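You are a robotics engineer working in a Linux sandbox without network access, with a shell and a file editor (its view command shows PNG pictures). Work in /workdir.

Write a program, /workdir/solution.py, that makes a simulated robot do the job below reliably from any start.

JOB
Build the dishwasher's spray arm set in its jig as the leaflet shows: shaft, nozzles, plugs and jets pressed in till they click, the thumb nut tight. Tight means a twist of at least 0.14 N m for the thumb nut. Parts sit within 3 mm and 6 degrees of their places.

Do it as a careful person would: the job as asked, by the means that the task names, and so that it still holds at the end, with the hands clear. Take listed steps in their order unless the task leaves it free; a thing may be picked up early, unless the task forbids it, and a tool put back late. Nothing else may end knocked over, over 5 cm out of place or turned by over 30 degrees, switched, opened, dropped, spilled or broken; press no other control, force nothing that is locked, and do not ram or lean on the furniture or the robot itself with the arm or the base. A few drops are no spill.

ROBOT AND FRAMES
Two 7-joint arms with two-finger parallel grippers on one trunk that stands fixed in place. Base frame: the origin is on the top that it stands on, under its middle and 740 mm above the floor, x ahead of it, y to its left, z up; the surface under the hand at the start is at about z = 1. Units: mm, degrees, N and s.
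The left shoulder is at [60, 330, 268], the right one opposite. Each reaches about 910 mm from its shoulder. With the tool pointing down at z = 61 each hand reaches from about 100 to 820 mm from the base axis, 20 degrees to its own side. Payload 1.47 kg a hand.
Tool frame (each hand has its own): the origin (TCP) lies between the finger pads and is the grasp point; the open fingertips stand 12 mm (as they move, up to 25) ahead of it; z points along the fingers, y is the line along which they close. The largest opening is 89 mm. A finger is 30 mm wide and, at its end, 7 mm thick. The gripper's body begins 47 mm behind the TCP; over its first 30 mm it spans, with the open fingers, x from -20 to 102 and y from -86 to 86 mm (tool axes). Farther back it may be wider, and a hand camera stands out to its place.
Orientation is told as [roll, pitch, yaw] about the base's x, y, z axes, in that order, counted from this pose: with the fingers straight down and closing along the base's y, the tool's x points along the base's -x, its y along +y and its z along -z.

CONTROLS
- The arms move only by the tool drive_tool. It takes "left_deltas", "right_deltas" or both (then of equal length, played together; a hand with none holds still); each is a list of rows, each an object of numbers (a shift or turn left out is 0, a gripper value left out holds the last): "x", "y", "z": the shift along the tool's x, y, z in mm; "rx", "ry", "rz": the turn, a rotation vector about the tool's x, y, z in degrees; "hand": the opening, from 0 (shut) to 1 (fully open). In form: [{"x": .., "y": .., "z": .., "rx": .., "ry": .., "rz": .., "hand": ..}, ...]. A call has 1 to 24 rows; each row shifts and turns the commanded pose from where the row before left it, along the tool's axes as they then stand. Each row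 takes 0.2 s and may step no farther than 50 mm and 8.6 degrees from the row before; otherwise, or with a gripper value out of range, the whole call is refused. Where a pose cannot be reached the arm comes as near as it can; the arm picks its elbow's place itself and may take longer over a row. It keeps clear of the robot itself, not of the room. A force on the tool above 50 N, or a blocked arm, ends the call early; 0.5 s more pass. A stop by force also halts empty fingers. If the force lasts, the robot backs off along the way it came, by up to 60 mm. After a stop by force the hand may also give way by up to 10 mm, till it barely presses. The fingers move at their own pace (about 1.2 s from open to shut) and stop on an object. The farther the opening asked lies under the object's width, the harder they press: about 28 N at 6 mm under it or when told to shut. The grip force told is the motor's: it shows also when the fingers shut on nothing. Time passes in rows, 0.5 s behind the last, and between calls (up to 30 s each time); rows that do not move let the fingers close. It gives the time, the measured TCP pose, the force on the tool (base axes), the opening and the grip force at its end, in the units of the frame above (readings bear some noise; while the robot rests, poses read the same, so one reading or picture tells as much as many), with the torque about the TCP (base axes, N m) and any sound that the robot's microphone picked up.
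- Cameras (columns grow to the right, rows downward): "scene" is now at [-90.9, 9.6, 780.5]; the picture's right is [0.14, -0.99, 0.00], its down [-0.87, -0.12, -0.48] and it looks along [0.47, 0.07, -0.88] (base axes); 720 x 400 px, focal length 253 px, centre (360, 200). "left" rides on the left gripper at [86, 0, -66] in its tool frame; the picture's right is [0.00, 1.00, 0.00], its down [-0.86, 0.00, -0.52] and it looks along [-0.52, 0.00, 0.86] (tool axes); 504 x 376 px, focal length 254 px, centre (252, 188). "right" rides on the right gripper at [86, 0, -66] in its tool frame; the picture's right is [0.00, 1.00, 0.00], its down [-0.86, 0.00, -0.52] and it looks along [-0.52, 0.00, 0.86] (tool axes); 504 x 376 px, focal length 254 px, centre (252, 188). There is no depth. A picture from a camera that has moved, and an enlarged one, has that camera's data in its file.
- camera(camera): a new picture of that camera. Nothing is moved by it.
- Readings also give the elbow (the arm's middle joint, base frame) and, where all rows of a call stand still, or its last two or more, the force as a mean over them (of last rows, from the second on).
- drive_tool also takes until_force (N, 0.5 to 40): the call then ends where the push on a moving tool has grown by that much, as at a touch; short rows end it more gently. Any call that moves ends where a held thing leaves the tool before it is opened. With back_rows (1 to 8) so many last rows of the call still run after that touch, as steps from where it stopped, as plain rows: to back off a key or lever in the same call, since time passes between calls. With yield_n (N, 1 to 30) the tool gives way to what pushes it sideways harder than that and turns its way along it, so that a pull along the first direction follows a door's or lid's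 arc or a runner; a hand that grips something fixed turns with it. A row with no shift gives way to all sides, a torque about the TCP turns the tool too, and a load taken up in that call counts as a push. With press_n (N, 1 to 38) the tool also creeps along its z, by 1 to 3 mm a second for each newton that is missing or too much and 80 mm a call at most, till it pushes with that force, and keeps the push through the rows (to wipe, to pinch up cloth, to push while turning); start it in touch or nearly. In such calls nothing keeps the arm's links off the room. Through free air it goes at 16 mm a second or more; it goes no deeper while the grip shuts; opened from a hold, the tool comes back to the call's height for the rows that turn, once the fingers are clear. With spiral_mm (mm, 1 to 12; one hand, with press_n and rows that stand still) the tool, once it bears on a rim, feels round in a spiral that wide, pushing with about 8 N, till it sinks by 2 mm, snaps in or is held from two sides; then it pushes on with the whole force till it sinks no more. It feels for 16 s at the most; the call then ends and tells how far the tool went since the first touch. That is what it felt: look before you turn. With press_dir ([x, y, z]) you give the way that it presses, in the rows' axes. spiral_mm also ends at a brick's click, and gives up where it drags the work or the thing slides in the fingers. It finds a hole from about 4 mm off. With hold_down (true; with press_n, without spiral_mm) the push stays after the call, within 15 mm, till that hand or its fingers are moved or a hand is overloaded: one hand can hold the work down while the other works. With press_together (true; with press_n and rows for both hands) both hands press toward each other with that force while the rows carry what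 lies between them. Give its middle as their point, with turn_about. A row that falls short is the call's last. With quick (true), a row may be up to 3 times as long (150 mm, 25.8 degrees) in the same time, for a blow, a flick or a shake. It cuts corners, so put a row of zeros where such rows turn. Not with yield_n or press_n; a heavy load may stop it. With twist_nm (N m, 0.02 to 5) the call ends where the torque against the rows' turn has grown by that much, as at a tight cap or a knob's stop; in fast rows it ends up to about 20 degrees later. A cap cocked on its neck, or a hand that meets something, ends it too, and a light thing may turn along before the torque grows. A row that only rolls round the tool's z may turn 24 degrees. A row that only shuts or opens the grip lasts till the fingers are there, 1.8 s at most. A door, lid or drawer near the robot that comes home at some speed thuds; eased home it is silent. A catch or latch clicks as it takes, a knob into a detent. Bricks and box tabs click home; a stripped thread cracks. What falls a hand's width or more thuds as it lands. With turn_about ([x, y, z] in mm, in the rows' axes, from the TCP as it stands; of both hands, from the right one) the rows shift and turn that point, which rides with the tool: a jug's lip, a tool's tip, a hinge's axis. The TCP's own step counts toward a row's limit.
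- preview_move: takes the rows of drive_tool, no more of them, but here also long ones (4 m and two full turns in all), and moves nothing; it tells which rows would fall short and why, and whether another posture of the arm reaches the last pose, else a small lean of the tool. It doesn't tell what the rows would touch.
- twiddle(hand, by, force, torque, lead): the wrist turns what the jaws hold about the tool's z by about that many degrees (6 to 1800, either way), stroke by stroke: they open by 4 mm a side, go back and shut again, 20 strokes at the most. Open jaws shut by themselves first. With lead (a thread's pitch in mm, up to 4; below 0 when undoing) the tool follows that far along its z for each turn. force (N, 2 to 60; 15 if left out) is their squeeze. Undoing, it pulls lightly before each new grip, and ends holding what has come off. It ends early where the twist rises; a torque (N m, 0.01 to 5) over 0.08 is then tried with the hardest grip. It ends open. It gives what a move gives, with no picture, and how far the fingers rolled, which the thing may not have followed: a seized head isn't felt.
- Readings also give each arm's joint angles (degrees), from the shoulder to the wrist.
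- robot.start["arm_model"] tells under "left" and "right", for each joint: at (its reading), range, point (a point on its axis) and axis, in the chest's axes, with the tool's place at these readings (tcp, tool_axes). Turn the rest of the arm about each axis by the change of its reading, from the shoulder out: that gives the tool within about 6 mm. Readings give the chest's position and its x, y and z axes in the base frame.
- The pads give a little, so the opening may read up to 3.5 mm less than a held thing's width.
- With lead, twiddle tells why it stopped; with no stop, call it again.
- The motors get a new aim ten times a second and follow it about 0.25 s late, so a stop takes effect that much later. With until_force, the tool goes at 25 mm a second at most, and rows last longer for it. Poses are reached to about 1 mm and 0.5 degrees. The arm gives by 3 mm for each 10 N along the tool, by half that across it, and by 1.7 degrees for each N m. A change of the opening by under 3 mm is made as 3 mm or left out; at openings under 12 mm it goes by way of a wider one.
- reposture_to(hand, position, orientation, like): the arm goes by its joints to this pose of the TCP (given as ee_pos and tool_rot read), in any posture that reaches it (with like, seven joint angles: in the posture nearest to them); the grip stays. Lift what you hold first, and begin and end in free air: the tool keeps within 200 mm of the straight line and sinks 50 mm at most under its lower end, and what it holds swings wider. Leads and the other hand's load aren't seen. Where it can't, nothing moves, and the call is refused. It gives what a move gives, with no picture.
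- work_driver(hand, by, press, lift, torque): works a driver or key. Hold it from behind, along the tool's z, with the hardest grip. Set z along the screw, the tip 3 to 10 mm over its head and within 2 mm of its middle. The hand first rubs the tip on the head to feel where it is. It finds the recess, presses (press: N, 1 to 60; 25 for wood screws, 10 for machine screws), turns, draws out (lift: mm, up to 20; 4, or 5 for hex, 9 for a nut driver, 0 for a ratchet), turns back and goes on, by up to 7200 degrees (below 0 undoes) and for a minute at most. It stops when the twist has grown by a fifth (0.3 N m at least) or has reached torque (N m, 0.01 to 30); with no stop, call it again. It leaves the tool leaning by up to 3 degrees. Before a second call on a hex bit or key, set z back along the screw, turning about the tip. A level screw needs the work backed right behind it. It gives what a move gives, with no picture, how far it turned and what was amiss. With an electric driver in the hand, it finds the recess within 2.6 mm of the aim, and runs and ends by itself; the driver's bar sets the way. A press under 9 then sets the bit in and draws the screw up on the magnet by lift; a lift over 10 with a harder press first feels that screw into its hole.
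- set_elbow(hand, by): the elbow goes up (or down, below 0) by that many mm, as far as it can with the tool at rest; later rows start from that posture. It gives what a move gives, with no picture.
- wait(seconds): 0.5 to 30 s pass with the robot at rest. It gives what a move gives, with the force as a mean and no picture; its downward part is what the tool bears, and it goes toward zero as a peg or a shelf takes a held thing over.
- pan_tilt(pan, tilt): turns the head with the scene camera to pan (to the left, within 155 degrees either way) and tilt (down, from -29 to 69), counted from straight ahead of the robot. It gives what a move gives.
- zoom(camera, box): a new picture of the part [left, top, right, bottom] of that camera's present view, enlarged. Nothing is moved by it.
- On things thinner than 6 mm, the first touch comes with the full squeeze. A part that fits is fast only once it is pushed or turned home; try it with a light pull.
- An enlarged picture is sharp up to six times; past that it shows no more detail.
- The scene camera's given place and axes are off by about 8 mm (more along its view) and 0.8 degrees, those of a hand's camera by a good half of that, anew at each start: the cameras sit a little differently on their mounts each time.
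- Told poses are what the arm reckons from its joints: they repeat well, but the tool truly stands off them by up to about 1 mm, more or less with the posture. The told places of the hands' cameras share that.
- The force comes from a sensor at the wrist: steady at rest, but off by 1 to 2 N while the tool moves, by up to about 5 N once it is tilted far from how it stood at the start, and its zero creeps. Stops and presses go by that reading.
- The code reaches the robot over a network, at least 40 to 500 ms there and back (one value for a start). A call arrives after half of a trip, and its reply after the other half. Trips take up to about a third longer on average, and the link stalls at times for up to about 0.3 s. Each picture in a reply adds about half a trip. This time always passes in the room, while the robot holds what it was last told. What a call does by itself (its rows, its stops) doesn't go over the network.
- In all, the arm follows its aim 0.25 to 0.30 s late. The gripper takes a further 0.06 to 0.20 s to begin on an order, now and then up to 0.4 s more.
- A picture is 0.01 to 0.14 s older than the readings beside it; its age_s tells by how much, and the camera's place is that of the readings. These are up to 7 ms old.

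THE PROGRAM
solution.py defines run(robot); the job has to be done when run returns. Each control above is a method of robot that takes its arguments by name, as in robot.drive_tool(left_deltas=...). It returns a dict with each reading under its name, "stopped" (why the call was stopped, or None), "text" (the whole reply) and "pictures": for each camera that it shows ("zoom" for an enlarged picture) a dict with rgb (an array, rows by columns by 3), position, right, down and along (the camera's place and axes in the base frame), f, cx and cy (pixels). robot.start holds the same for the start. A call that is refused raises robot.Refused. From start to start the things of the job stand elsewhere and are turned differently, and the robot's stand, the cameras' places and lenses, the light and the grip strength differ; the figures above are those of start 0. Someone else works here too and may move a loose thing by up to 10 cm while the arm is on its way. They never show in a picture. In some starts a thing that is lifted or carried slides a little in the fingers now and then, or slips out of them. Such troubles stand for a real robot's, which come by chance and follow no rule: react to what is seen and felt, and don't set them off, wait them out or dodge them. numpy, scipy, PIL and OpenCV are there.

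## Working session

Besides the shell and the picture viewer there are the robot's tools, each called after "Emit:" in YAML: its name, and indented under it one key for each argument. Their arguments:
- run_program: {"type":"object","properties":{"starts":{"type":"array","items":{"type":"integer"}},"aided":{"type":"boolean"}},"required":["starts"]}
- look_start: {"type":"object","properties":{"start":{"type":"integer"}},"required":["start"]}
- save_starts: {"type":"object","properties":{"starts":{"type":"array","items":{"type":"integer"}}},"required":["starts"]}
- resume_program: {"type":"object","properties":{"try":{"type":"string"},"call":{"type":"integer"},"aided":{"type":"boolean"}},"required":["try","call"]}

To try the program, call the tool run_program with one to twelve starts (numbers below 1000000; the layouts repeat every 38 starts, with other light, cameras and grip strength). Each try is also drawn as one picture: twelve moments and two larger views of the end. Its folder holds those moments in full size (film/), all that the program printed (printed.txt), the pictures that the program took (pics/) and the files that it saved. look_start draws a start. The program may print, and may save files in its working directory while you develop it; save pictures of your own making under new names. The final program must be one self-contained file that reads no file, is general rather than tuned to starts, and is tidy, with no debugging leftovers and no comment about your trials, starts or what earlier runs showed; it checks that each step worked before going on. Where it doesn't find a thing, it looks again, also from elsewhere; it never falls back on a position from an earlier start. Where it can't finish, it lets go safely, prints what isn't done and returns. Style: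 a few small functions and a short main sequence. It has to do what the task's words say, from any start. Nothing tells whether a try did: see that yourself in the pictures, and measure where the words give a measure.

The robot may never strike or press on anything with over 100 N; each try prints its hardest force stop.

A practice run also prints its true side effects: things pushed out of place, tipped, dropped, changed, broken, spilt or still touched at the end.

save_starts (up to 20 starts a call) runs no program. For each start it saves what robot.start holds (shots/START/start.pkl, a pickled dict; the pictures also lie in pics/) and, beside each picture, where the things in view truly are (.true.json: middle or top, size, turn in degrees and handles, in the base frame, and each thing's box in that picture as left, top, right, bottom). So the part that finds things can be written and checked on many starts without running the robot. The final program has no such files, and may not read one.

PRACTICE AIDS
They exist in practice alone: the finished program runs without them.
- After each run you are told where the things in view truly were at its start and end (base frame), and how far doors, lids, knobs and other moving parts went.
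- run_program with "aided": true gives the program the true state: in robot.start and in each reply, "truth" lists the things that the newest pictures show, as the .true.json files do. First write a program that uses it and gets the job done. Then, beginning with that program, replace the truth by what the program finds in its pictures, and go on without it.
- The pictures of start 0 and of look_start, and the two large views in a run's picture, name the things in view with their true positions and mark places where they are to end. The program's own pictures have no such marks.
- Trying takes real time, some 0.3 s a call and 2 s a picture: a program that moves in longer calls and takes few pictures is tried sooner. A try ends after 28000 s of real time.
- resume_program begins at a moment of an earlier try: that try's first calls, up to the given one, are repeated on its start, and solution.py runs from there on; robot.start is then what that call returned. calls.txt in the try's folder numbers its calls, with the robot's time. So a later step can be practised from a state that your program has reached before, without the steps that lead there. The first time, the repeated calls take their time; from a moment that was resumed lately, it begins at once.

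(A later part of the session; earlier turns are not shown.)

```bash
cd /workdir && cat src/f_bench.py src/d_shapes.py
```

```text
# ---------------------------------------------------------------- the bench

FAR = 2000
FOUND = 0.42
TABLE = block(np.eye(4), (-FAR, -FAR, -100), (FAR, FAR, -8))
MAST = [*pillar((0, 0, 0), 50, 60), block(np.eye(4), (-110, -28, 84), (74, 28, 108)),
        block(frame(y=-7), (-35, -25, 0), (25, 25, 800), 10)]
# Measured from the jig: the 2 mm mats; then the walls and what stands at the next workplace, which the arms keep out of.
MATS = [((-156, -423, -FAR), (174, 423, FAR)), ((-156, -FAR, -FAR), (174, -441, FAR))]
SURROUNDINGS = [((-FAR, 585, 0), (FAR, FAR, FAR)), ((375, -FAR, 0), (FAR, FAR, FAR)),
                ((-105, -FAR, 0), (-10, -458, 12)), ((-150, -FAR, 0), (32, -470, 12)),
                ((55, -FAR, 0), (176, -500, 57)), ((-110, -FAR, 0), (0, -540, 36)),
                ((-200, -FAR, 0), (400, -700, 130)), ((170, -FAR, 0), (400, -750, 270))]


@dataclass(eq=False)
class Thing:
    kind: Kind
    pose: np.ndarray
    pictures: tuple = ()
    mounted: bool = False

    @property
    def middle(self):
        return moved(self.pose, self.kind.shape.middle)

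    def blocks(self, margin=0):
        return [block(self.pose, low, high, margin) for low, high in self.kind.shape.bulk]


class Bench(Mover):
    """Knows what lies where, and looks for what it does not know."""

    def __init__(self, robot):
        super().__init__(robot)
        self.things, self.room, self.unknown, self.suspects, self.bad_grasps, self.clicks = [], [], [], [], [], 0
        self.jig = self.mats = self.spots = self.doubt = None

    def call(self, control, **arguments):
        reply = super().call(control, **arguments)
        heard = str(reply.get('heard'))
        self.clicks += heard.count('snap') + heard.count('click') - heard.count('pop')
        for arm in self.arms:
            part = arm.held
            if part and (arm.width < 0.5 * part.kind.width or 'left the tool' in str(reply['stopped'])):
                part.pose = arm.pose @ arm.hold
                arm.carry(None)
                self.forget(part)
                raise Failed(f'the {part.kind.name} slipped out of the fingers')
        return reply

    def blocks(self, skip=None):
        return [TABLE, *MAST, *self.room, *self.unknown, *self.clutter(skip)]

    def clutter(self, skip=None, margin=0):
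        return [each for thing in self.things if thing is not skip for each in thing.blocks(margin)]

    def columns(self):
        return [each for arm in self.arms for each in pillar(arm.base, 62, 300)]

    def loose(self, kind):
        return [thing for thing in self.things if thing.kind is kind and not thing.mounted]

    def flat_things(self):
        return [thing for thing in self.things if thing.kind in (JIG, *LONG_THINGS)]

    def ledges(self):
        """Points along the tops of the jig, the bars and the holders, where a dropped part may land."""
        return [moved(thing.pose, (0, y, thing.kind.shape.middle[2])) for thing in self.flat_things()
                for y in (-50, 50, -150, 150) if abs(y) < thing.kind.shape.edges[:, 1].max()]

    def foot(self, point):
        """The point under this one, on the table, on the mat or on top of a flat thing."""
        tops = [thing.middle[2] for thing in self.flat_things()
                if distance_to(thing.blocks(), np.array([*point[:2], thing.middle[2] - 1])) < 0]
        return np.array([*point[:2], max([2.0 * (distance_to(self.mats, point) < 0), *(z for z in tops if z < point[2] - 2)])])

    def slope(self, point):
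        """Which way a part at this point may lean about x and about y, standing on the border of a mat."""
        across = np.array([(0, 17, 0), (-17, 0, 0)])
        return 1 * (distance_to(self.mats, point + across) < 0) - (distance_to(self.mats, point - across) < 0)

    def picture(self, arm, point=None, size=0):
        """The whole view of an arm's camera, or an enlarged one that is `size` mm high around a point."""
        if point is None:
            return Picture(arm, self.robot.camera(camera=arm.name)['pictures'][arm.name])
        lens = self.robot.start['pictures'][arm.name]['f']
        local = moved(inverse(arm.pose @ MOUNT @ arm.camera_error), point)
        half = WIDE / 2 * np.clip(size * lens / local[2] / WIDE[1], 1 / 6, 0.9)
        centre = np.clip(WIDE / 2 + lens * local[:2] / local[2], half, WIDE - half)
        box = np.round([*centre - half, *centre + half], 1).tolist()
        return Picture(arm, self.robot.zoom(camera=arm.name, box=box)['pictures']['zoom'])

    def portrait(self, arm, thing):
        return self.picture(arm) if thing.kind in LONG_THINGS else self.picture(arm, thing.middle, 75)

    def blind(self, tool, point, skip=None):
        """How much of the space around a point is hidden from the camera of a tool at this pose."""
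        around = np.add(point, [(0, 0, -5), (10, 0, 0), (-10, 0, 0), (0, 10, 0), (0, -10, 0)])
        return np.mean(hidden(MAST + self.columns() + self.clutter(skip), (tool @ MOUNT)[:3, 3], around))

    def look(self, point, distance, slants, skip=None, arms=None):
        """Brings a hand's camera to a new place with a clear view of a point; gives that arm."""
        options = []
        for (rank, slant), turn in itertools.product(enumerate(slants), range(0, 360, 30)):
            tool = frame(point, z=turn, y=slant - 31, x=180) @ frame(-moved(MOUNT, (0, 0, distance)))
            stale = any(difference(tool, arm.pose) < 80 for arm in self.arms)
            options.append(Option([tool], 0.7 * rank + 9 * self.blind(tool, point, skip) + 3 * stale + 0.5 * self.random.random()))
        return self.begin(self.rank(options, OPEN, arms), OPEN).arm

    def learn_camera(self, arm):
        """Calibrates an arm's camera, with more pictures from elsewhere while the background makes that unsure."""
        shots = [self.robot.start['pictures'][arm.name]]
        while calibrate(arm, shots) < 0.85 and len(shots) < 6:
            self.look((330, arm.base[1] / 2, 0), 400, (0, 15, 30), arms=[arm])
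            shots.append(self.robot.camera(camera=arm.name)['pictures'][arm.name])

    def keep_high(self):
        """Bars the space in which things, the leaflet and the walls may be, as long as their places are not known."""
        left = self.arms[0]
        centres, radii, _ = left.balls(left.q[None], left.width)
        wall = max(500, (centres[0, :, 1] + radii).max() + 10)
        self.unknown = [block(np.eye(4), low, (FAR, FAR, top)) for low, top in
                        (((150, -FAR, 0), 140), ((580, -FAR, 0), 270), ((720, -FAR, 0), FAR), ((-FAR, wall, 0), FAR))]

    def find_jig(self):
        between = np.mean([self.robot.start[arm.name + '_ee_pos'][1] for arm in self.arms])
        for aside in (0, 150, -150, 60, -300, -60):
            point = (350, np.clip(between + aside, -300, 330), 0)
            picture = self.picture(self.look(point, 470, (0, 15, 30)))
            pose = seek(picture, JIG.shape, [frame(point, z=turn) for turn in range(-20, 21)], 280)
            if pose is not None:
                return pose
        raise Failed('the jig was not found')

    def find_leaflet(self):
        guesses = [self.jig.pose @ frame((225, 0, 0), z=turn, y=25) for turn in range(-8, 9)]
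        self.unknown = self.unknown[:1] + [block(self.jig.pose @ frame((165, 0, 0), y=25), (0, -280, 0), (200, 280, 310))]
        for ahead in (130, 150, 110, 90):
            picture = self.picture(self.look(moved(self.jig.pose, (ahead, 0, 0)), 400, (0, 15, 30)))
            pose = seek(picture, LEAFLET.shape, guesses, 60)
            if pose is not None:
                self.things.append(Thing(LEAFLET, pose))
                self.unknown.pop()
                return

    def survey(self):
        """Calibrates the cameras, finds the jig and looks over the whole workplace around it."""
        self.keep_high()
        for arm in self.arms:
            self.learn_camera(arm)
        self.jig = Thing(JIG, self.find_jig(), mounted=True)
        self.things.append(self.jig)
        x, y, _ = origin = self.jig.pose[:3, 3]
        self.mats, self.room = ([block(frame(origin), *corners) for corners in boxes] for boxes in (MATS, SURROUNDINGS))
        self.find_leaflet()
        self.spots = np.mgrid[10:x + 350:20, y - 495:y + 570:20, 12:13].reshape(3, -1).T
        self.doubt = np.zeros(len(self.spots))
        self.take_stock()
        self.find(SHAFT)
        self.unknown.pop(0)

    def take_stock(self):
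        """Looks over the whole table afresh, and a second time while anything of the set is lacking."""
        self.things = [thing for thing in self.things if thing.mounted or thing.kind not in SMALL_PARTS]
        for looks in range(16):
            kinds = [thing.kind for thing in self.things]
            if looks >= 8 and all(kinds.count(kind) >= kind.count for kind in SMALL_PARTS + LONG_THINGS):
                break
            self.doubt += {0: 1, 10: 0.3}.get(looks, 0)
            self.explore(340 if looks < 8 or all(kind in kinds for kind in LONG_THINGS) else 420)

    def explore(self, distance=340):
        """Looks at the piece of the table that is least known."""
        taken = distance_to(MAST + self.columns() + self.room + self.clutter(), self.spots) < 6
        nearness = np.exp(-(length(self.spots[::3, None] - self.spots) / 130) ** 2)
        best = np.argmax(nearness @ (self.doubt * ~taken))
        self.doubt *= 1 - 0.5 * nearness[best]
        try:
            self.scan(self.look(self.spots[3 * best] * (1, 1, 0), distance, (0, 15, 30, 45)))
        except NoWay:
            pass

    def scan(self, arm):
        """Adds the things that are new in the view of an arm's camera."""
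        centres, radii, rank = arm.balls(arm.q[None], arm.width)
        own = [block(frame(centre), (0, 0, 0), (0, 0, 0), 0.75 * radius) for centre, radius in zip(centres[0, rank < 4], radii)]
        behind = block(np.eye(4), (-FAR, -FAR, 0), (-40, FAR, 30))
        fixed = [behind, *self.columns(), *MAST, *self.room]
        wide = self.picture(arm).masked(own + fixed, 10)
        centre = wide.ground(WIDE / 2, 2)
        for kind in LONG_THINGS:
            if not any(thing.kind is kind for thing in self.things):
                guesses = [frame(centre, z=turn) for turn in np.arange(-90, 90, 1.5)]
                pose = seek(wide.masked(self.clutter(), 18), kind.shape, guesses, 260, 0.62 if kind is JET_HOLDER else 0.53)
                self.things += [Thing(kind, pose)] if pose is not None else []
        wide = wide.masked(self.clutter(margin=3), 12)
        seen = sample(cv2.erode(wide.clear, np.ones((9, 9)), borderValue=0), wide.project(self.spots))
        self.doubt *= 1 - 0.95 * seen * np.exp(-(length(self.spots - centre) / 330) ** 4)
        mounted = [thing.kind for thing in self.things if thing.mounted]
        wanted = [kind for kind in SMALL_PARTS if mounted.count(kind) < kind.count]
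        for point in blobs(wide)[:16]:
            if length(point - centre) < 420 and not hidden(self.clutter(margin=3), wide.eye, point):
                close = self.picture(arm, point, 100)
                support, kind, pose = identify([close], self.foot(point), wanted, 16, self.slope(point))
                if support > FOUND and distance_to(fixed + self.clutter(), moved(pose, kind.shape.middle)) > 3:
                    self.things.append(Thing(kind, pose, (close,)))

    def search(self, ledge, kind):
        """Looks for a dropped part around a point on top of a flat thing."""
        picture = self.picture(self.look(ledge + (0, 0, 10), 260, (25, 40, 10)), ledge, 140)
        known = [each for thing in self.things if thing.kind in SMALL_PARTS for each in thing.blocks(1)]
        support, _, pose = identify([picture.masked(known, ledge[2])], ledge, [kind], 60)
        if support > FOUND + 0.04 and (kind is SHAFT or abs(self.foot(moved(pose, kind.shape.middle))[2] - ledge[2]) < 1):
            self.things.append(Thing(kind, pose, (picture,)))
            self.suspects = []

    def find(self, kind):
        """A loose part of this kind: first one that lies in the way, then one that stands near the hand at work."""
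        for tries in range(20):
            while self.suspects and kind in SMALL_PARTS:
                self.search(self.suspects.pop(0), kind)
            if self.loose(kind):
                hand = min((arm.pose[:3, 3] for arm in self.arms), key=lambda place: place[2])
                return min(self.loose(kind), key=lambda thing: (self.foot(thing.middle)[2] < 5,
                                                                length(thing.middle - hand) + 10 * tilt_of(thing.pose)))
            if tries % 8 == 6:
                self.take_stock()
            else:
                self.explore()
            self.suspects = self.ledges() if tries % 8 == 4 and not self.loose(kind) else []
        raise Missing(f'no {kind.name} was found')

    def forget(self, thing):
        """Notes that a thing is no longer where it was, and is most likely near there."""
        def away(points):
            return length((points - thing.middle)[..., :2])

        self.things = [other for other in self.things if other is not thing]
        self.doubt += 0.03 + 4 * np.exp(-(away(self.spots) / 110) ** 2)
        self.suspects = sorted((ledge for ledge in self.ledges() if away(ledge) < 110 and ledge[2] < thing.middle[2] - 3), key=away)

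    def refresh(self, arm, thing):
        """Takes a loose thing's pose from a new picture; tells whether it is still there."""
        if thing.kind in LONG_THINGS:
            picture = self.picture(arm).masked(self.clutter(thing), thing.middle[2])
            level = frame(self.foot(thing.middle), z=heading(thing.pose[:, 0]))
            guess = match(picture, [(thing.kind.shape, level @ frame(z=turn)) for turn in (-1, 0, 1)], 12)[0][2]
            pose, support = fit(thing.kind.shape, guess, [picture], (3, 3, 1, 0.3, 0.3, 2), 3)
        else:
            picture = self.picture(arm, thing.middle, 90)
            kinds = (PLUG, SLEEVE) if thing.kind.colour == 'black' else (thing.kind,)
            support, kind, pose = identify([*thing.pictures, picture], self.foot(thing.middle), kinds, 14, self.slope(thing.middle))
            support *= kind is thing.kind
        there = support > FOUND - min(0.1, 0.02 * self.whim)
        if there:
            thing.pose, thing.pictures = pose, (*thing.pictures[-1:], picture)
        return there


# ---------------------------------------------------------------- shapes

def line_edges(corners, spacing):
    """Points along a line of corners, each with its direction."""
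    rows = []
    for a, b in itertools.pairwise(np.array(corners, float)):
        count = max(1, round(length(b - a) / spacing))
        rows += [(*a + (b - a) * (i + 0.5) / count, *(b - a) / length(b - a)) for i in range(count)]
    return np.array(rows)


def circle_edges(radius, z, x=0, y=0, spacing=1.5):
    angles = np.linspace(0, 2 * np.pi, round(2 * np.pi * radius / spacing), endpoint=False)
    return np.array([(x + radius * c, y + radius * s, z, -s, c, 0) for c, s in zip(np.cos(angles), np.sin(angles))])


def rectangle_edges(x, y, z, spacing):
    return line_edges([(x, y, z), (-x, y, z), (-x, -y, z), (x, -y, z), (x, y, z)], spacing)


class Shape:
    """The edges by which a thing is known in a picture.

    `side` and `bore` are the (radius, height) corners of a turned part; `boxes` hide what is behind them;
    `bulk` lists the boxes that the arms keep out of.
    """

    def __init__(self, edges=(), side=(), bore=(), boxes=(), middle=None, bulk=()):
        self.side, self.bore = np.reshape(side, (-1, 2)), np.reshape(bore, (-1, 2))
        self.edges = np.vstack([*edges, *(circle_edges(*corner) for corner in (*side, *bore))])
        self.boxes = [block(np.eye(4), *corners) for corners in boxes]
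        self.height = self.edges[:, 2].max()
        self.middle = (0, 0, (self.edges[:, 2].min() + self.height) / 2 if middle is None else middle)
        self.extent = 60 if len(side) else 300
        self.bulk = [*boxes, *bulk]
        if len(side):
            radius = self.side[:, 0].max()
            self.bulk.append(((-radius, -radius, 0), (radius, radius, self.height)))

    def filling(self, spacing):
        """Points all through its bulk."""
        grids = [[np.linspace(a, b, int((b - a) / spacing) + 2) for a, b in zip(*corners)] for corners in self.bulk]
        return np.array([point for grid in grids for point in itertools.product(*grid)])

    def underside(self, tilt):
        """How far its lowest point is above its origin when it is tilted about its y axis."""
        return (self.edges[:, :3] @ frame(y=tilt)[2, :3]).min(initial=0)

    def inside(self, points):
        inside = distance_to(self.boxes, points) < -0.1
        if len(self.side):
            radius, z = length(points[..., :2]), points[..., 2]
            outer = np.interp(z, self.side[:, 1], self.side[:, 0], 0, 0)
            inner = np.interp(z, self.bore[:, 1], self.bore[:, 0], -1, -1) if len(self.bore) else -1
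            inside |= (inner + 0.05 < radius) & (radius < outer - 0.05)
        return inside

    def seen_from(self, eye):
        """The edges and outlines in view from a point in the thing's own axes."""
        edges = [self.edges]
        for (r0, z0), (r1, z1) in itertools.pairwise(self.side):
            if z1 - z0 > 1.5:
                cosine = (r0 + (r1 - r0) * (eye[2] - z0) / (z1 - z0)) / (length(eye[:2]) + 1e-6)
                for angle in np.arctan2(eye[1], eye[0]) + np.arccos(cosine) * np.array((1, -1)) if abs(cosine) < 1 else ():
                    c, s = np.cos(angle), np.sin(angle)
                    edges.append(line_edges([(r0 * c, r0 * s, z0), (r1 * c, r1 * s, z1)], 1 + self.height / 80))
        edges = np.vstack(edges)
        rays = (eye - edges[:, :3]) / length(eye - edges[:, :3])[:, None]
        steps = np.linspace(0.7, np.sqrt(1.5 * self.height), 24)[:, None, None] ** 2
        return edges[~self.inside(edges[:, :3] + steps * rays).any(0)]


def finger_shape(width):
    """The borders of both pads against the background, in tool axes."""
    tip, edges = fingertip(width), []
    for y in (-width / 2 - 0.75, width / 2 + 0.75):
        edges += [line_edges([(-15, y, tip - 34), (-15, y, tip - 5)], 1), line_edges([(-10, y, tip), (10, y, tip)], 1)]
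    return Shape(edges)


def bar_shape(border, holes, height):
    """A flat thing along its y axis, known by its top: a quarter of its border and its holes (x, y, radius)."""
    mirrors = list(itertools.product((1, -1), repeat=2))
    edges = [line_edges([(a * x, b * y, height) for x, y in border], 4) for a, b in mirrors]
    edges += [circle_edges(r, height, x, y, 2) for x, y, r in {(a * x, b * y, r) for x, y, r in holes for a, b in mirrors}]
    across, along = np.transpose(border)
    ends = np.linspace(0, along[-1], 4)
    return Shape(edges, bulk=[((-x, -y, 0), (x, y, height)) for x, y in zip(np.interp(ends, along, across), ends[1:])])


def jig_shape():
    edges = [rectangle_edges(38, 220, 14, 6), rectangle_edges(24, 24, 26, 2), rectangle_edges(15.5, 15.5, 26, 2)]
    edges += [circle_edges(5, 14.5, x, y, 2) for x in (-28, 28) for y in (-100, 100)]
    return Shape(edges, boxes=JIG_BOXES, middle=14)


def shaft_shape():
    edges = [rectangle_edges(14.6, 14.6, 0, 1.5), rectangle_edges(14.3, 14.3, 20, 1.5)]
    edges += [line_edges([(x, y, 0), (x, y, 20)], 1.5) for x in (-14.6, 14.6) for y in (-14.6, 14.6)]
    return Shape(edges, [(6, 20), (6, 106), (4, 108), (4, 121.5), (3, 123)],
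                 boxes=[((-14.6, -14.6, 0), (14.6, 14.6, 20))], middle=15)


@dataclass(eq=False)
class Kind:
    """A kind of thing: it is `width` wide between the fingers, whose tips go down to `grip` over its foot."""
    name: str
    shape: Shape
    width: float = 0
    grip: float = 0
    colour: str = 'steel'
    rests: tuple = (0,)
    count: int = 1

    @property
    def symmetry(self):
        """The least turn about its axis that makes no difference."""
        return 180 if not len(self.shape.side) else 90 if self.shape.boxes else 1


JIG_BOXES = [((-40, -222, 0), (40, 222, 14)), ((-24, -24, 14), (24, 24, 26)),
             ((-24, 168, 14), (24, 180, 63)), ((-24, -180, 14), (24, -168, 63)),
             ((-17.5, 204, 14), (17.5, 216, 107)), ((-17.5, -216, 14), (17.5, -204, 107))]
JIG = Kind('jig', jig_shape())
LEAFLET = Kind('leaflet', Shape([line_edges([(0, -210, 120), (0, -210, 0), (0, 210, 0), (0, 210, 120)], 6)],
                                middle=0, bulk=[((-3, -214, 0), (200, 214, 302))]))
NOZZLE_HOLDER = Kind('nozzle holder', bar_shape([(45, 0), (45, 85), (40, 90), (0, 90)], [(22.5, 22.5, 5), (22.5, 67.5, 5)], 16))
JET_HOLDER = Kind('jet holder', bar_shape([(20, 0), (20, 85), (15, 90), (0, 90)], [(0, 22.5, 4), (0, 67.5, 4)], 16))
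WASH_ARM = Kind('wash arm', bar_shape([(25, 0), (25, 22), (14.7, 183), (9, 190), (0, 190)],
                                      [(0, 0, 6.5), (0, 45, 5), (0, 85, 5), (0, 125, 5), (0, 167, 7)], 20), 50, 12)
RINSE_ARM = Kind('rinse arm', bar_shape([(14.5, 0), (14.5, 20), (8.5, 214), (5, 220), (0, 220)],
                                        [(0, 0, 6.5), (0, 75, 4), (0, 165, 4)], 16), 29, 4)
SHAFT = Kind('shaft', shaft_shape(), 12, 80, 'steel', (0, 96))
RING = Kind('seal ring', Shape((), [(14.1, 0.4), (14.1, 7.6)], [(6.4, 1), (6.4, 7), (7.4, 8)]), 28, 2.5, 'red', (0, 90))
BUSH = Kind('bush', Shape((), [(11.9, 0.4), (11.9, 9.6)], [(6.4, 1), (6.4, 9), (7.4, 10)]), 24, 3, 'white', (0, 90), 2)
SLEEVE = Kind('sleeve', Shape((), [(10.7, 0.2), (10.7, 23.8)], [(6.4, 1), (6.4, 23), (7.4, 24)]), 22, 9, 'black', (0, 90))
NUT = Kind('thumb nut', Shape((), [(10, 0), (10, 4), (14.8, 5.3), (14.8, 16), (13.8, 17.2)], [(5.3, 0), (4.2, 1), (4.2, 17.2)]), 30, 6, 'steel', (0, 90, 180))
PLUG = Kind('plug', Shape((), [(5.2, 0), (6.7, 1.6), (6.7, 7.8), (10.25, 7.8), (10.25, 19.7), (8.45, 22)]), 20.7, 13, 'black', (0, 60, 90, 180), 2)
NOZZLE = Kind('nozzle', Shape((), [(3.2, 0), (4.7, 1.6), (4.7, 8), (8, 8), (8, 18.7), (5.6, 22)], [(3.25, 22)]), 16, 12, 'blue', (0, 65, 90, 129, 180), 6)
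JET = Kind('jet', Shape((), [(2.2, 0), (3.7, 1.6), (3.7, 8), (7, 8), (7, 17.3), (4.6, 21)], [(1.9, 21)]), 14, 11.5, 'brass', (0, 65, 90, 129, 180), 4)
LONG_THINGS = (WASH_ARM, RINSE_ARM, NOZZLE_HOLDER, JET_HOLDER)
STEMMED, STEM = (PLUG, NOZZLE, JET), 8
SMALL_PARTS = (SHAFT, RING, BUSH, SLEEVE, NUT, *STEMMED)
```

```bash
cd /workdir && cat src/e_vision.py; cat dev/trace.py
```

```text
# ---------------------------------------------------------------- seeing

MOUNT = frame((86.4, 0, -66.4), z=90, x=-31.1)
WIDE = np.array([504, 376])


def sample(image, pixels):
    if not pixels.size:
        return np.zeros(pixels.shape[:-1] + image.shape[2:])
    flat = pixels.reshape(-1, pixels.shape[-2], 2).astype(np.float32)
    return cv2.remap(image, flat, None, cv2.INTER_LINEAR).reshape(pixels.shape[:-1] + image.shape[2:])


class Picture:
    """A hand camera's picture with the camera's pose."""

    def __init__(self, arm, data):
        told = frame(data['position'])
        told[:3, :3] = np.transpose([data['right'], data['down'], data['along']])
        told[:3, 3] += (arm.pose - told @ inverse(MOUNT))[:3, 3]
        self.tool, self.pose = told @ inverse(MOUNT), told @ arm.camera_error
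        self.eye, self.to_camera = self.pose[:3, 3], inverse(self.pose)
        self.f, self.centre = data['f'], np.array([data['cx'], data['cy']]) - 0.5
        self.rgb = np.minimum(np.asarray(data['rgb'], np.float32) / arm.cast, 255)
        self.clear, self.screens = np.ones(self.rgb.shape[:2], np.float32), []
        balls = finger_balls(arm.width)
        for side, (a, b) in itertools.product((-1, 1), ((0, 9), (7, 12))):
            corners = balls[a:b, None, :3] + balls[a:b, None, 3:] * list(itertools.product((-1, 1), repeat=3))
            self.cover(self.clear, moved(self.tool, corners.reshape(-1, 3) * (1, side, 1)))
        self.slopes, self.grain = slopes(self.rgb, 1.0 if self.f > 400 else 0.6)

    def project(self, points):
        local = moved(self.to_camera, points)
        return local[..., :2] / np.maximum(local[..., 2:], 5) * self.f + self.centre

    def scale(self, points):
        """Pixels to a millimetre at these points."""
        return self.f / np.maximum(moved(self.to_camera, points)[..., 2], 5)

    def ground(self, pixels, z):
        """The points at height z that the pixels show."""
        flat = (pixels - self.centre) / self.f
        rays = flat @ self.pose[:3, :2].T + self.pose[:3, 2]
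        return self.eye + rays * (z - self.eye[2]) / np.minimum(rays[..., 2:], -1e-3)

    def cover(self, mask, points):
        cv2.fillConvexPoly(mask, cv2.convexHull(self.project(points).round().astype(np.int32)), 0)

    def masked(self, blocks, z):
        """The same picture, less those places at height z that the blocks hide."""
        other = copy.copy(self)
        pixels = np.mgrid[1.5:WIDE[0]:4, 1.5:WIDE[1]:4].T
        behind = hidden(blocks, self.eye, self.ground(pixels, z)).astype(np.float32)
        other.clear = self.clear * (cv2.resize(behind, WIDE) < 0.5)
        return other

    def behind(self, blocks):
        """The same picture, in which no edge is sought that the blocks hide."""
        other = copy.copy(self)
        other.screens = blocks
        return other

    def unmasked(self):
        """The same picture, with the fingers left in."""
        other = copy.copy(self)
        other.clear = np.ones_like(self.clear)
        return other

    def outline(self, shape, pose):
        """A posed shape's edges in view: their own points, their pixels and the normals there."""
        edges = shape.seen_from(moved(inverse(pose), self.eye))
        edges = edges[~hidden(self.screens, self.eye, moved(pose, edges[:, :3]))]
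        pixels = self.project(moved(pose, edges[:, :3]))
        along = self.project(moved(pose, edges[:, :3] + 0.1 * edges[:, 3:])) - pixels
        keep = np.unique((pixels / self.scale(moved(pose, shape.middle))).round(), axis=0, return_index=True)[1]
        return edges[keep, :3], pixels[keep], (along[:, ::-1] * (1, -1) / (length(along)[:, None] + 1e-9))[keep]

    def edges_near(self, shape, pose, reach):
        """For each point of the outline in the clear, the likeliest edge within `reach` mm and its strength."""
        points, pixels, normals = self.outline(shape, pose)
        keep = sample(self.clear, pixels) > 0.99
        if not keep.any():
            return points[keep], pixels[keep], normals[keep], np.zeros(0)
        points, pixels, normals = points[keep], pixels[keep], normals[keep]
        stride = np.maximum(reach * self.scale(moved(pose, points)), 2.5)[:, None] * normals / 15
        steps = np.arange(-15, 16)[:, None]
        slope = sample(self.slopes, pixels + steps[..., None] * stride)
        across = (slope[..., :2] * doubled(normals)).sum(-1)
        strength, power = across / (slope[..., 2] + self.grain), np.sqrt(np.abs(across + slope[..., 2]))
        peak = (power > np.roll(power, 1, 0)) & (power >= np.roll(power, -1, 0)) & (np.abs(steps) < 15)
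        merit = peak * np.maximum(strength, 0) * power ** 0.3 * np.exp(-(steps / 14) ** 2)
        found = pixels + steps[merit.argmax(0)] * stride
        low, top, high = np.sqrt(sample(self.slopes, found + np.array([-1, 0, 1])[:, None, None] * normals)[..., 2])
        found += np.clip((high - low) / np.maximum(2 * (2 * top - low - high), 1e-6), -0.5, 0.5)[:, None] * normals
        return points, found, normals, (strength * (merit > 0))[merit.argmax(0), np.arange(len(points))]


def doubled(normals):
    """Directions with their angle doubled, so that opposite ones are alike."""
    return np.stack([normals[:, 0] ** 2 - normals[:, 1] ** 2, 2 * normals[:, 0] * normals[:, 1]], -1)


def slopes(rgb, blur):
    """Per pixel the gradient's doubled direction and its power, and the power that mere grain has."""
    smooth = cv2.GaussianBlur(rgb, (0, 0), blur)
    light = 32 * (cv2.GaussianBlur(rgb, (0, 0), 6 * blur) + 30)
    x, y = cv2.Scharr(smooth, -1, 1, 0) / light, cv2.Scharr(smooth, -1, 0, 1) / light
    xx, yy, xy = (x * x).sum(2), (y * y).sum(2), (x * y).sum(2)
    return np.dstack([xx - yy, 2 * xy, xx + yy]), 6 * np.percentile(xx + yy, 40) + 5e-5


def fit(shape, pose, pictures, slack, reach, axes=None):
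    """Fits a shape to the edges in the pictures; gives its pose and the share of its outline that was found.

    `slack` tells how freely it may shift along and turn about `axes`: unless given, the base's at its middle.
    """
    axes = frame(moved(pose, shape.middle)) if axes is None else axes
    local, change = inverse(axes) @ pose, np.zeros(6)

    def posed(change):
        return axes @ nudge(change * slack) @ local

    def misses(change):
        pose = posed(change)
        return np.concatenate([((picture.project(moved(pose, points)) - pixels) * normals).sum(1)
                               for picture, (points, pixels, normals, _) in zip(pictures, found)])

    for span in np.geomspace(reach, 0.5, 3 + int(reach) // 2):
        found = [picture.edges_near(shape, posed(change), span) for picture in pictures]
        strength = np.concatenate([each[3] for each in found])
        if len(strength) < 15:
            return pose, 0
        scale = np.concatenate([picture.scale(moved(pose, each[0])) for picture, each in zip(pictures, found)])
        jacobian = np.transpose([(misses(change + 0.01 * unit) - misses(change)) / 0.01 for unit in np.eye(6)])
        for tolerance in (span, span / 2, span / 3, span / 3):
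            miss = misses(change)
            weighted = jacobian.T * strength / (1 + (miss / np.maximum(tolerance * scale, 0.5)) ** 2) / 4
            change -= np.linalg.solve(weighted @ jacobian + np.eye(6), weighted @ miss + change)
    return posed(change), np.mean(strength * np.exp(-(misses(change) / np.maximum(0.55 * scale, 1)) ** 2))


def match(picture, guesses, span):
    """Slides each guess (shape, pose, ...) by up to `span` mm over the table to where its edges agree best.

    Gives (agreement, shape, pose, ...) for each, best first.
    """
    centre = np.median([moved(pose, shape.middle) for shape, pose, *_ in guesses], 0)
    cell, templates = max(0.6, 1 / picture.scale(centre), span / 250), []
    for shape, pose, *_ in guesses:
        _, pixels, normals = picture.outline(shape, pose)
        spots = picture.ground(pixels, centre[2])[:, :2]
        along = picture.ground(pixels + normals[:, ::-1] * (0.1, -0.1), centre[2])[:, :2] - spots
        cells = ((spots - centre[:2]) / cell).round().astype(int)
        keep = length(cells) * cell < shape.extent
        templates.append((cells[keep], -doubled(along / (length(along)[:, None] + 1e-9))[keep]))
    half, slide = max(np.abs(cells).max(initial=1) for cells, _ in templates), int(span / cell)
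    steps = cell * np.arange(-half - slide, half + slide + 1)
    pixels = picture.project(centre + np.stack(np.meshgrid(steps, steps, 0), -1)[:, :, 0])
    rgb = cv2.GaussianBlur(picture.rgb, (0, 0), 0.4 * cell * picture.scale(centre))
    slope, grain = slopes(sample(rgb, pixels), 0.7)
    clear = cv2.erode(sample(picture.clear, pixels), np.ones((5, 5)))
    field, results = slope[..., :2] * (clear / (slope[..., 2] + 3 * grain))[..., None], []
    for (shape, pose, *rest), (cells, directions) in zip(guesses, templates):
        template = np.zeros((2 * half + 1, 2 * half + 1, 2), np.float32)
        np.add.at(template, tuple(cells.T[::-1] + half), directions / (len(cells) + 30))
        _, agreement, _, (x, y) = cv2.minMaxLoc(cv2.matchTemplate(field, template, cv2.TM_CCORR))
        results.append((agreement, shape, frame(((x - slide) * cell, (y - slide) * cell, 0)) @ pose, *rest))
    return sorted(results, key=lambda result: -result[0])


def calibrate(arm, shots):
    """Finds how the camera really sits on the hand, and its colour cast, from the open grey fingers in its pictures.

    Gives the share of the fingers' outline that was found.
    """
    arm.camera_error, arm.cast = np.eye(4), 1
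    picture = Picture(arm, dict(shots[0], rgb=np.mean([shot['rgb'] for shot in shots], 0))).unmasked()
    pads, axes = finger_shape(arm.width), picture.tool @ frame((0, 0, fingertip(arm.width)))
    axes[:3, :3] = picture.pose[:3, :3]
    guesses = [(pads, frame(axes[:3, 2] * depth) @ picture.tool) for depth in range(-20, 21, 2)]
    fits = [fit(pads, guess[2], [picture], (9, 9, 9, 0, 0, 1.5), 2, axes) for guess in match(picture, guesses, 25)]
    seen, support = max(fits, key=lambda result: result[1])
    faces = itertools.product(range(-10, 11), (-arm.width / 2, arm.width / 2), fingertip(arm.width) - np.arange(5, 30))
    grey = sample(picture.rgb, picture.project(moved(seen, list(faces)))).mean(0)
    arm.camera_error, arm.cast = picture.to_camera @ picture.tool @ inverse(seen) @ picture.pose, grey / grey.mean()
    return support


def coloured(rgb, colour):
    """Which pixels may be of this colour, in any light."""
    r, g, b = np.moveaxis(rgb, -1, 0) + 6
    return {'steel': r < 1.5 * b,
            'blue': (b > 1.35 * r) & (b > 1.15 * g),
            'brass': (r > 1.5 * b) & (g > 1.3 * b) & (r > 0.95 * g),
            'red': (r > 1.5 * g) & (r > 1.5 * b) & (g < 1.3 * b),
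            'black': (r + g + b < 330) & (np.ptp(rgb, axis=-1) < 10 + 0.12 * g) & (g < 0.54 * (r + b) + 2),
            'white': (r + g + b > 200) & (np.ptp(rgb, axis=-1) < 0.3 * g)}[colour]


def has_colour(picture, kind, pose):
    """Whether enough of a posed part has the colour of its kind."""
    pixels = picture.outline(kind.shape, pose)[1]
    pixels = 0.8 * pixels + 0.2 * pixels.mean(0)
    return np.mean(coloured(sample(picture.rgb, pixels), kind.colour) * sample(picture.clear, pixels)) > 0.28


def rest_pose(kind, foot, turn, tilt):
    """The pose of a part that rests, turned and tilted like this, with its middle over a point."""
    pose = frame(foot, z=turn, y=tilt)
    pose[:2, 3] -= (pose[:3, :3] @ kind.shape.middle)[:2]
    return raised(pose, -kind.shape.underside(tilt))


def resting(kind, foot, slope):
    """The poses in which a part can come to rest over a point; on a thing with holes it may stand or lean in one."""
    holes = kind in STEMMED and foot[2] > 15
    for tilt in (*kind.rests, 30) if holes else kind.rests:
        turns = range(0, 360, 12) if tilt % 180 else [0]
        for turn in range(0, 360 if tilt else 90, 5) if kind is SHAFT else turns:
            yield raised(rest_pose(kind, foot, turn, tilt), -STEM * (holes and not tilt))
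            if any(slope) and not tilt:
                yield frame((*foot[:2], 1.5), x=6 * slope[0], y=6 * slope[1], z=turn)


def identify(pictures, foot, kinds, span=14, slope=(0, 0)):
    """The part that the last close picture shows within `span` mm of a point: its support, kind and pose.

    Earlier pictures of it help to tell which way it lies.
    """
    *earlier, picture = pictures
    near = picture.project(foot + (0, 0, 10) + np.mgrid[-span:span, -span:span, :1].T[0])
    results = [(0, 0, None, None)]
    for kind in kinds:
        if np.sum(coloured(sample(picture.rgb, near), kind.colour) * sample(picture.clear, near)) < 30:
            continue
        guesses = match(picture, [(kind.shape, pose) for pose in resting(kind, foot, slope)], span)
        tried = []
        for agreement, shape, pose in guesses:
            tried.append(round(pose[2, 2], 2))
            if (agreement > max(0.12, 0.6 * guesses[0][0]) and (len(tried) < 5 or tried.count(tried[-1]) == 1)
                    and has_colour(picture, kind, pose)):
                # A shaft that is sought after a fall may lie across other things, at any height.
                for reach in (3, 3, 2) if list(kinds) == [SHAFT] and pose[2, 2] < 0.5 else ():
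                    pose, _ = fit(shape, pose, [picture], (6, 6, 8, 4, 4, 8), reach)
                pose, support = fit(shape, pose, [picture], (3, 3, 0, *1 + 4 * np.abs(slope), 8), 1.5)
                support *= 1 if kind in STEMMED else 0.82 if abs(pose[2, 2]) > 0.9 else 0.68
                total = support + sum(fit(shape, pose, [other], (1, 1, 0, 0, 0, 2), 2.5)[1] for other in earlier)
                results.append((total, support, kind, pose))
    return max(results, key=lambda result: result[0])[1:]


def seek(picture, shape, poses, span, least=0.62):
    """Finds a long thing within `span` mm of one of the poses; gives its pose, or None if it is not in plain view."""
    results = [(least, None)]
    for agreement, _, guess in match(picture, [(shape, pose) for pose in poses], span)[:3]:
        pose, _ = fit(shape, guess, [picture], (5, 5, 0, 0, 0, 3), 4)
        if sample(picture.clear, picture.outline(shape, pose)[1]).mean() > 0.6:
            _, support = fit(shape, pose, [picture], (3, 3, 2, 1, 1, 1), 3)
            results.append((max(support, (support + agreement) / 2), pose))
    return max(results, key=lambda result: result[0])[1]


def blobs(picture):
    """Points over the table where something small has edges on all sides, the plainest first."""
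    field = picture.slopes[..., :2] / (picture.slopes[..., 2:] + 2 * picture.grain)
    pixels, sides = np.mgrid[:WIDE[0], :WIDE[1]].T, []
    scale = picture.scale(picture.ground(pixels, 12))[..., None]
    for angle in np.radians(range(0, 360, 30)):
        way = np.array([np.cos(angle), np.sin(angle)])
        edge = cv2.GaussianBlur(np.maximum(field @ doubled(way[None])[0], 0) ** 2, (0, 0), 1.4)
        sides.append(np.max([sample(edge, pixels + radius * scale * way) for radius in range(5, 20, 2)], 0))
    closed = cv2.GaussianBlur(np.sort(sides, 0)[:5].mean(0), (0, 0), 2) * picture.clear
    rows, columns = np.nonzero((closed == ndimage.maximum_filter(closed, 13)) & (closed > 0.06))
    order = np.argsort(-closed[rows, columns])
    return picture.ground(np.transpose([columns, rows])[order], 12)




# ======== DEV TRACE
import pickle as _pk, time as _tm, traceback as _tb
np.set_printoptions(suppress=True, precision=1, linewidth=250)
_LOG=[];_REC=[];_T=[0]
def _log(*a):
    with open('log.txt','a') as f: f.write(f'{len(_REC):4d} {_T[0]:6.1f} '+' '.join(map(str,a))+'\n')
def _put(name,x):
    with open(name,'ab') as f: _pk.dump(x,f)
def _six(a,b=None):
    d=a if b is None else a@inverse(b);return f"{a[:3,3]-(0 if b is None else b[:3,3])} r{Rotation.from_matrix(d[:3,:3]).as_rotvec(degrees=True)}"
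class _Proxy:
    def __init__(s,r): s._r=r;s.start=r.start;s.Refused=r.Refused
    def __getattr__(s,n):
        def f(**k):
            _snap()
            try: r=getattr(s._r,n)(**k)
            except s.Refused as e: _REC.append((n,k,str(e)));_put('rec.pkl',_REC[-1]);_log('   REFUSED',n,str(e)[:200]);raise
            keep=dict(r);keep['pictures']={c:dict(p,rgb=cv2.imencode('.png',p['rgb'])[1]) for c,p in r.get('pictures',{}).items() if n in('camera','zoom')}
            _put('rec.pkl',(n,k,keep));_REC.append((n,k,dict(keep,pictures=0,truth=0,text=0)));_T[0]=r.get('time_s',_T[0])
            h=k.get('hand') or ('left' if 'left_deltas' in k else 'right');x={a:b for a,b in k.items() if a not in('left_deltas','right_deltas','position','orientation','like','hand','seconds','camera','box')}
            if 'left_ee_pos' in r:
                extra=[l[:150] for l in r['text'].split('\n') if not l.startswith(('left_','right_','chest','head pan','time_s','stops so far','left joints','right joints'))]
                extra=' | '.join(extra).replace('the force on the tool changed by as much as was asked','FORCE').split('; the commanded')[0]
                if x or extra or 'hand' in str(k.get(h+'_deltas')): _log('     ',n[:5],h[0],x or '',np.array(r[h+'_ee_pos']),np.array(r[h+'_tool_rot']),'F',np.array(r[h+'_force']),'w',r[h+'_grip_width'],round(r[h+'_grip_force']),extra)
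            return r
        return f
_B=[];_ST=[]
def _snap():
    for b in _B: _put('states.pkl',dict(n=len(_REC),bench={k:(np.float16(v) if k=='doubt' and v is not None else list(v) if isinstance(v,list) else v) for k,v in vars(b).items() if k in('room','unknown','mats','spots','doubt')},things=[(t.kind.name,t.pose,t.mounted) for t in b.things],arms=[dict(q=a.q,pose=a.pose,width=a.width,camera_error=a.camera_error,cast=a.cast,hold=a.hold,load=a.load,held=a.held and a.held.kind.name) for a in b.arms]))
def _wrap(owner,name,before=None,after=None):
    g=owner if isinstance(owner,dict) else None;f=g[name] if g else getattr(owner,name)
    def w(*a,**k):
        m=before(*a,**k) if before else None
        r=f(*a,**k)
        if after: after(m,r,*a,**k)
        return r
    g.__setitem__(name,w) if g else setattr(owner,name,w)
_G=globals()
_wrap(Bench,'__init__',None,lambda m,r,b,*x:_B.append(b))
def _th(t): return f'{t.kind.name}{t.middle.round().astype(int)}t{tilt_of(t.pose):.0f}'
_wrap(_G,'calibrate',None,lambda m,r,a,*x:_log('cal',a.name,round(r,2),_six(a.camera_error),100*a.cast))
_wrap(Bench,'scan',lambda b,a:(len(b.things),len(_REC)),lambda m,r,b,a:_log('scan',a.name,a.pose[:3,3].round(),'pics',len(_REC)-m[1],*[_th(t) for t in b.things[m[0]:]]))
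_wrap(Bench,'refresh',lambda b,a,t:t.middle,lambda m,r,b,a,t:_log('  refresh',a.name,r,_th(t),t.middle-m))
_wrap(_G,'mount',lambda b,s:_log('MOUNT',s.kind.name,tuple(map(float,s.place))))
_wrap(_G,'put_down',lambda b,a,*x:_log('  PUTDOWN',a.name,a.held.kind.name,round(180-tilt_of(a.hold))))
_wrap(_G,'check_hold',lambda a,*x:a.hold,lambda m,r,a,*x:_log('  hold',r and round(r,2),_six(a.hold,m),'at',a.hold[:3,3]))
_F=[];_wrap(_G,'fit',None,lambda m,r,*x:_F.append(r))
_wrap(_G,'locate',lambda b,s,*x:s.home,lambda m,r,b,s,*x:_log('  locate',r,round(_F[-2][1],2),round(_F[-1][1],2),_six(s.home,m),'at',s.home[:3,3]))
_wrap(_G,'is_in',None,lambda m,r,b,s,*x:_log('  is_in',r,round(_F[-1][1],2),_six(_F[-1][0],s.home)))
_wrap(_G,'come_down',lambda b,s,*x:_log('  COMEDOWN'))
_wrap(Bench,'search',lambda b,*x:len(b.things),lambda m,r,b,p,k:_log('SEARCH',p,k.name,*[_th(t) for t in b.things[m:]]))
_wrap(_G,'line_up',None,lambda m,r,b,a,s:_log('  home',over(a,s,-s.depth)[:3,3],'now',a.pose[:3,3]))
_wrap(_G,'find_hole',lambda b,a,s:(a.hold,len(_REC)),lambda m,r,b,a,s:_log('  HOLE',r,'dabs',(len(_REC)-m[1]-2)//3,'dz %.1f sunk %.1f'%((a.hold-m[0])[2,3],sunk(a,s))))
_wrap(_G,'shove',lambda b,a,f:len(_REC),lambda m,r,b,a,f:_log('  SHOVE',r,*[f"{np.array(x[2][a.name+'_force']).round().astype(int)}{x[2][a.name+'_ee_pos'][2]}" for x in _REC[m:]]))
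_wrap(_G,'dislodge',lambda b,p:_log('  DISLODGE',_th(p)))
_wrap(Bench,'take_stock',lambda b:_log('STOCK'))
_print=print
def print(*a): _log('PRINT',*a);_print(*[str(x)[:110] for x in a])
_run=run
def run(robot):
    t=_tm.time();c=_tm.process_time();_put('rec.pkl',robot.start)
    try: _run(_Proxy(robot))
    except Exception: _log(_tb.format_exc());_print(_tb.format_exc()[-400:])
    _print('real',round(_tm.time()-t),'cpu',round(_tm.process_time()-c),'MB',__import__('resource').getrusage(0).ru_maxrss//1000)
```

```bash
cd /workdir && cat src/*.py > solution.py && python3 -c "import solution" && cp solution.py /tmp/sol_038.py && (python3 -m pyflakes solution.py 2>&1 | head) ; df -h /workdir | tail -1
```

```text
python3.13: No module named pyflakes
/dev/vda        252G   16G   66G  19% /
```

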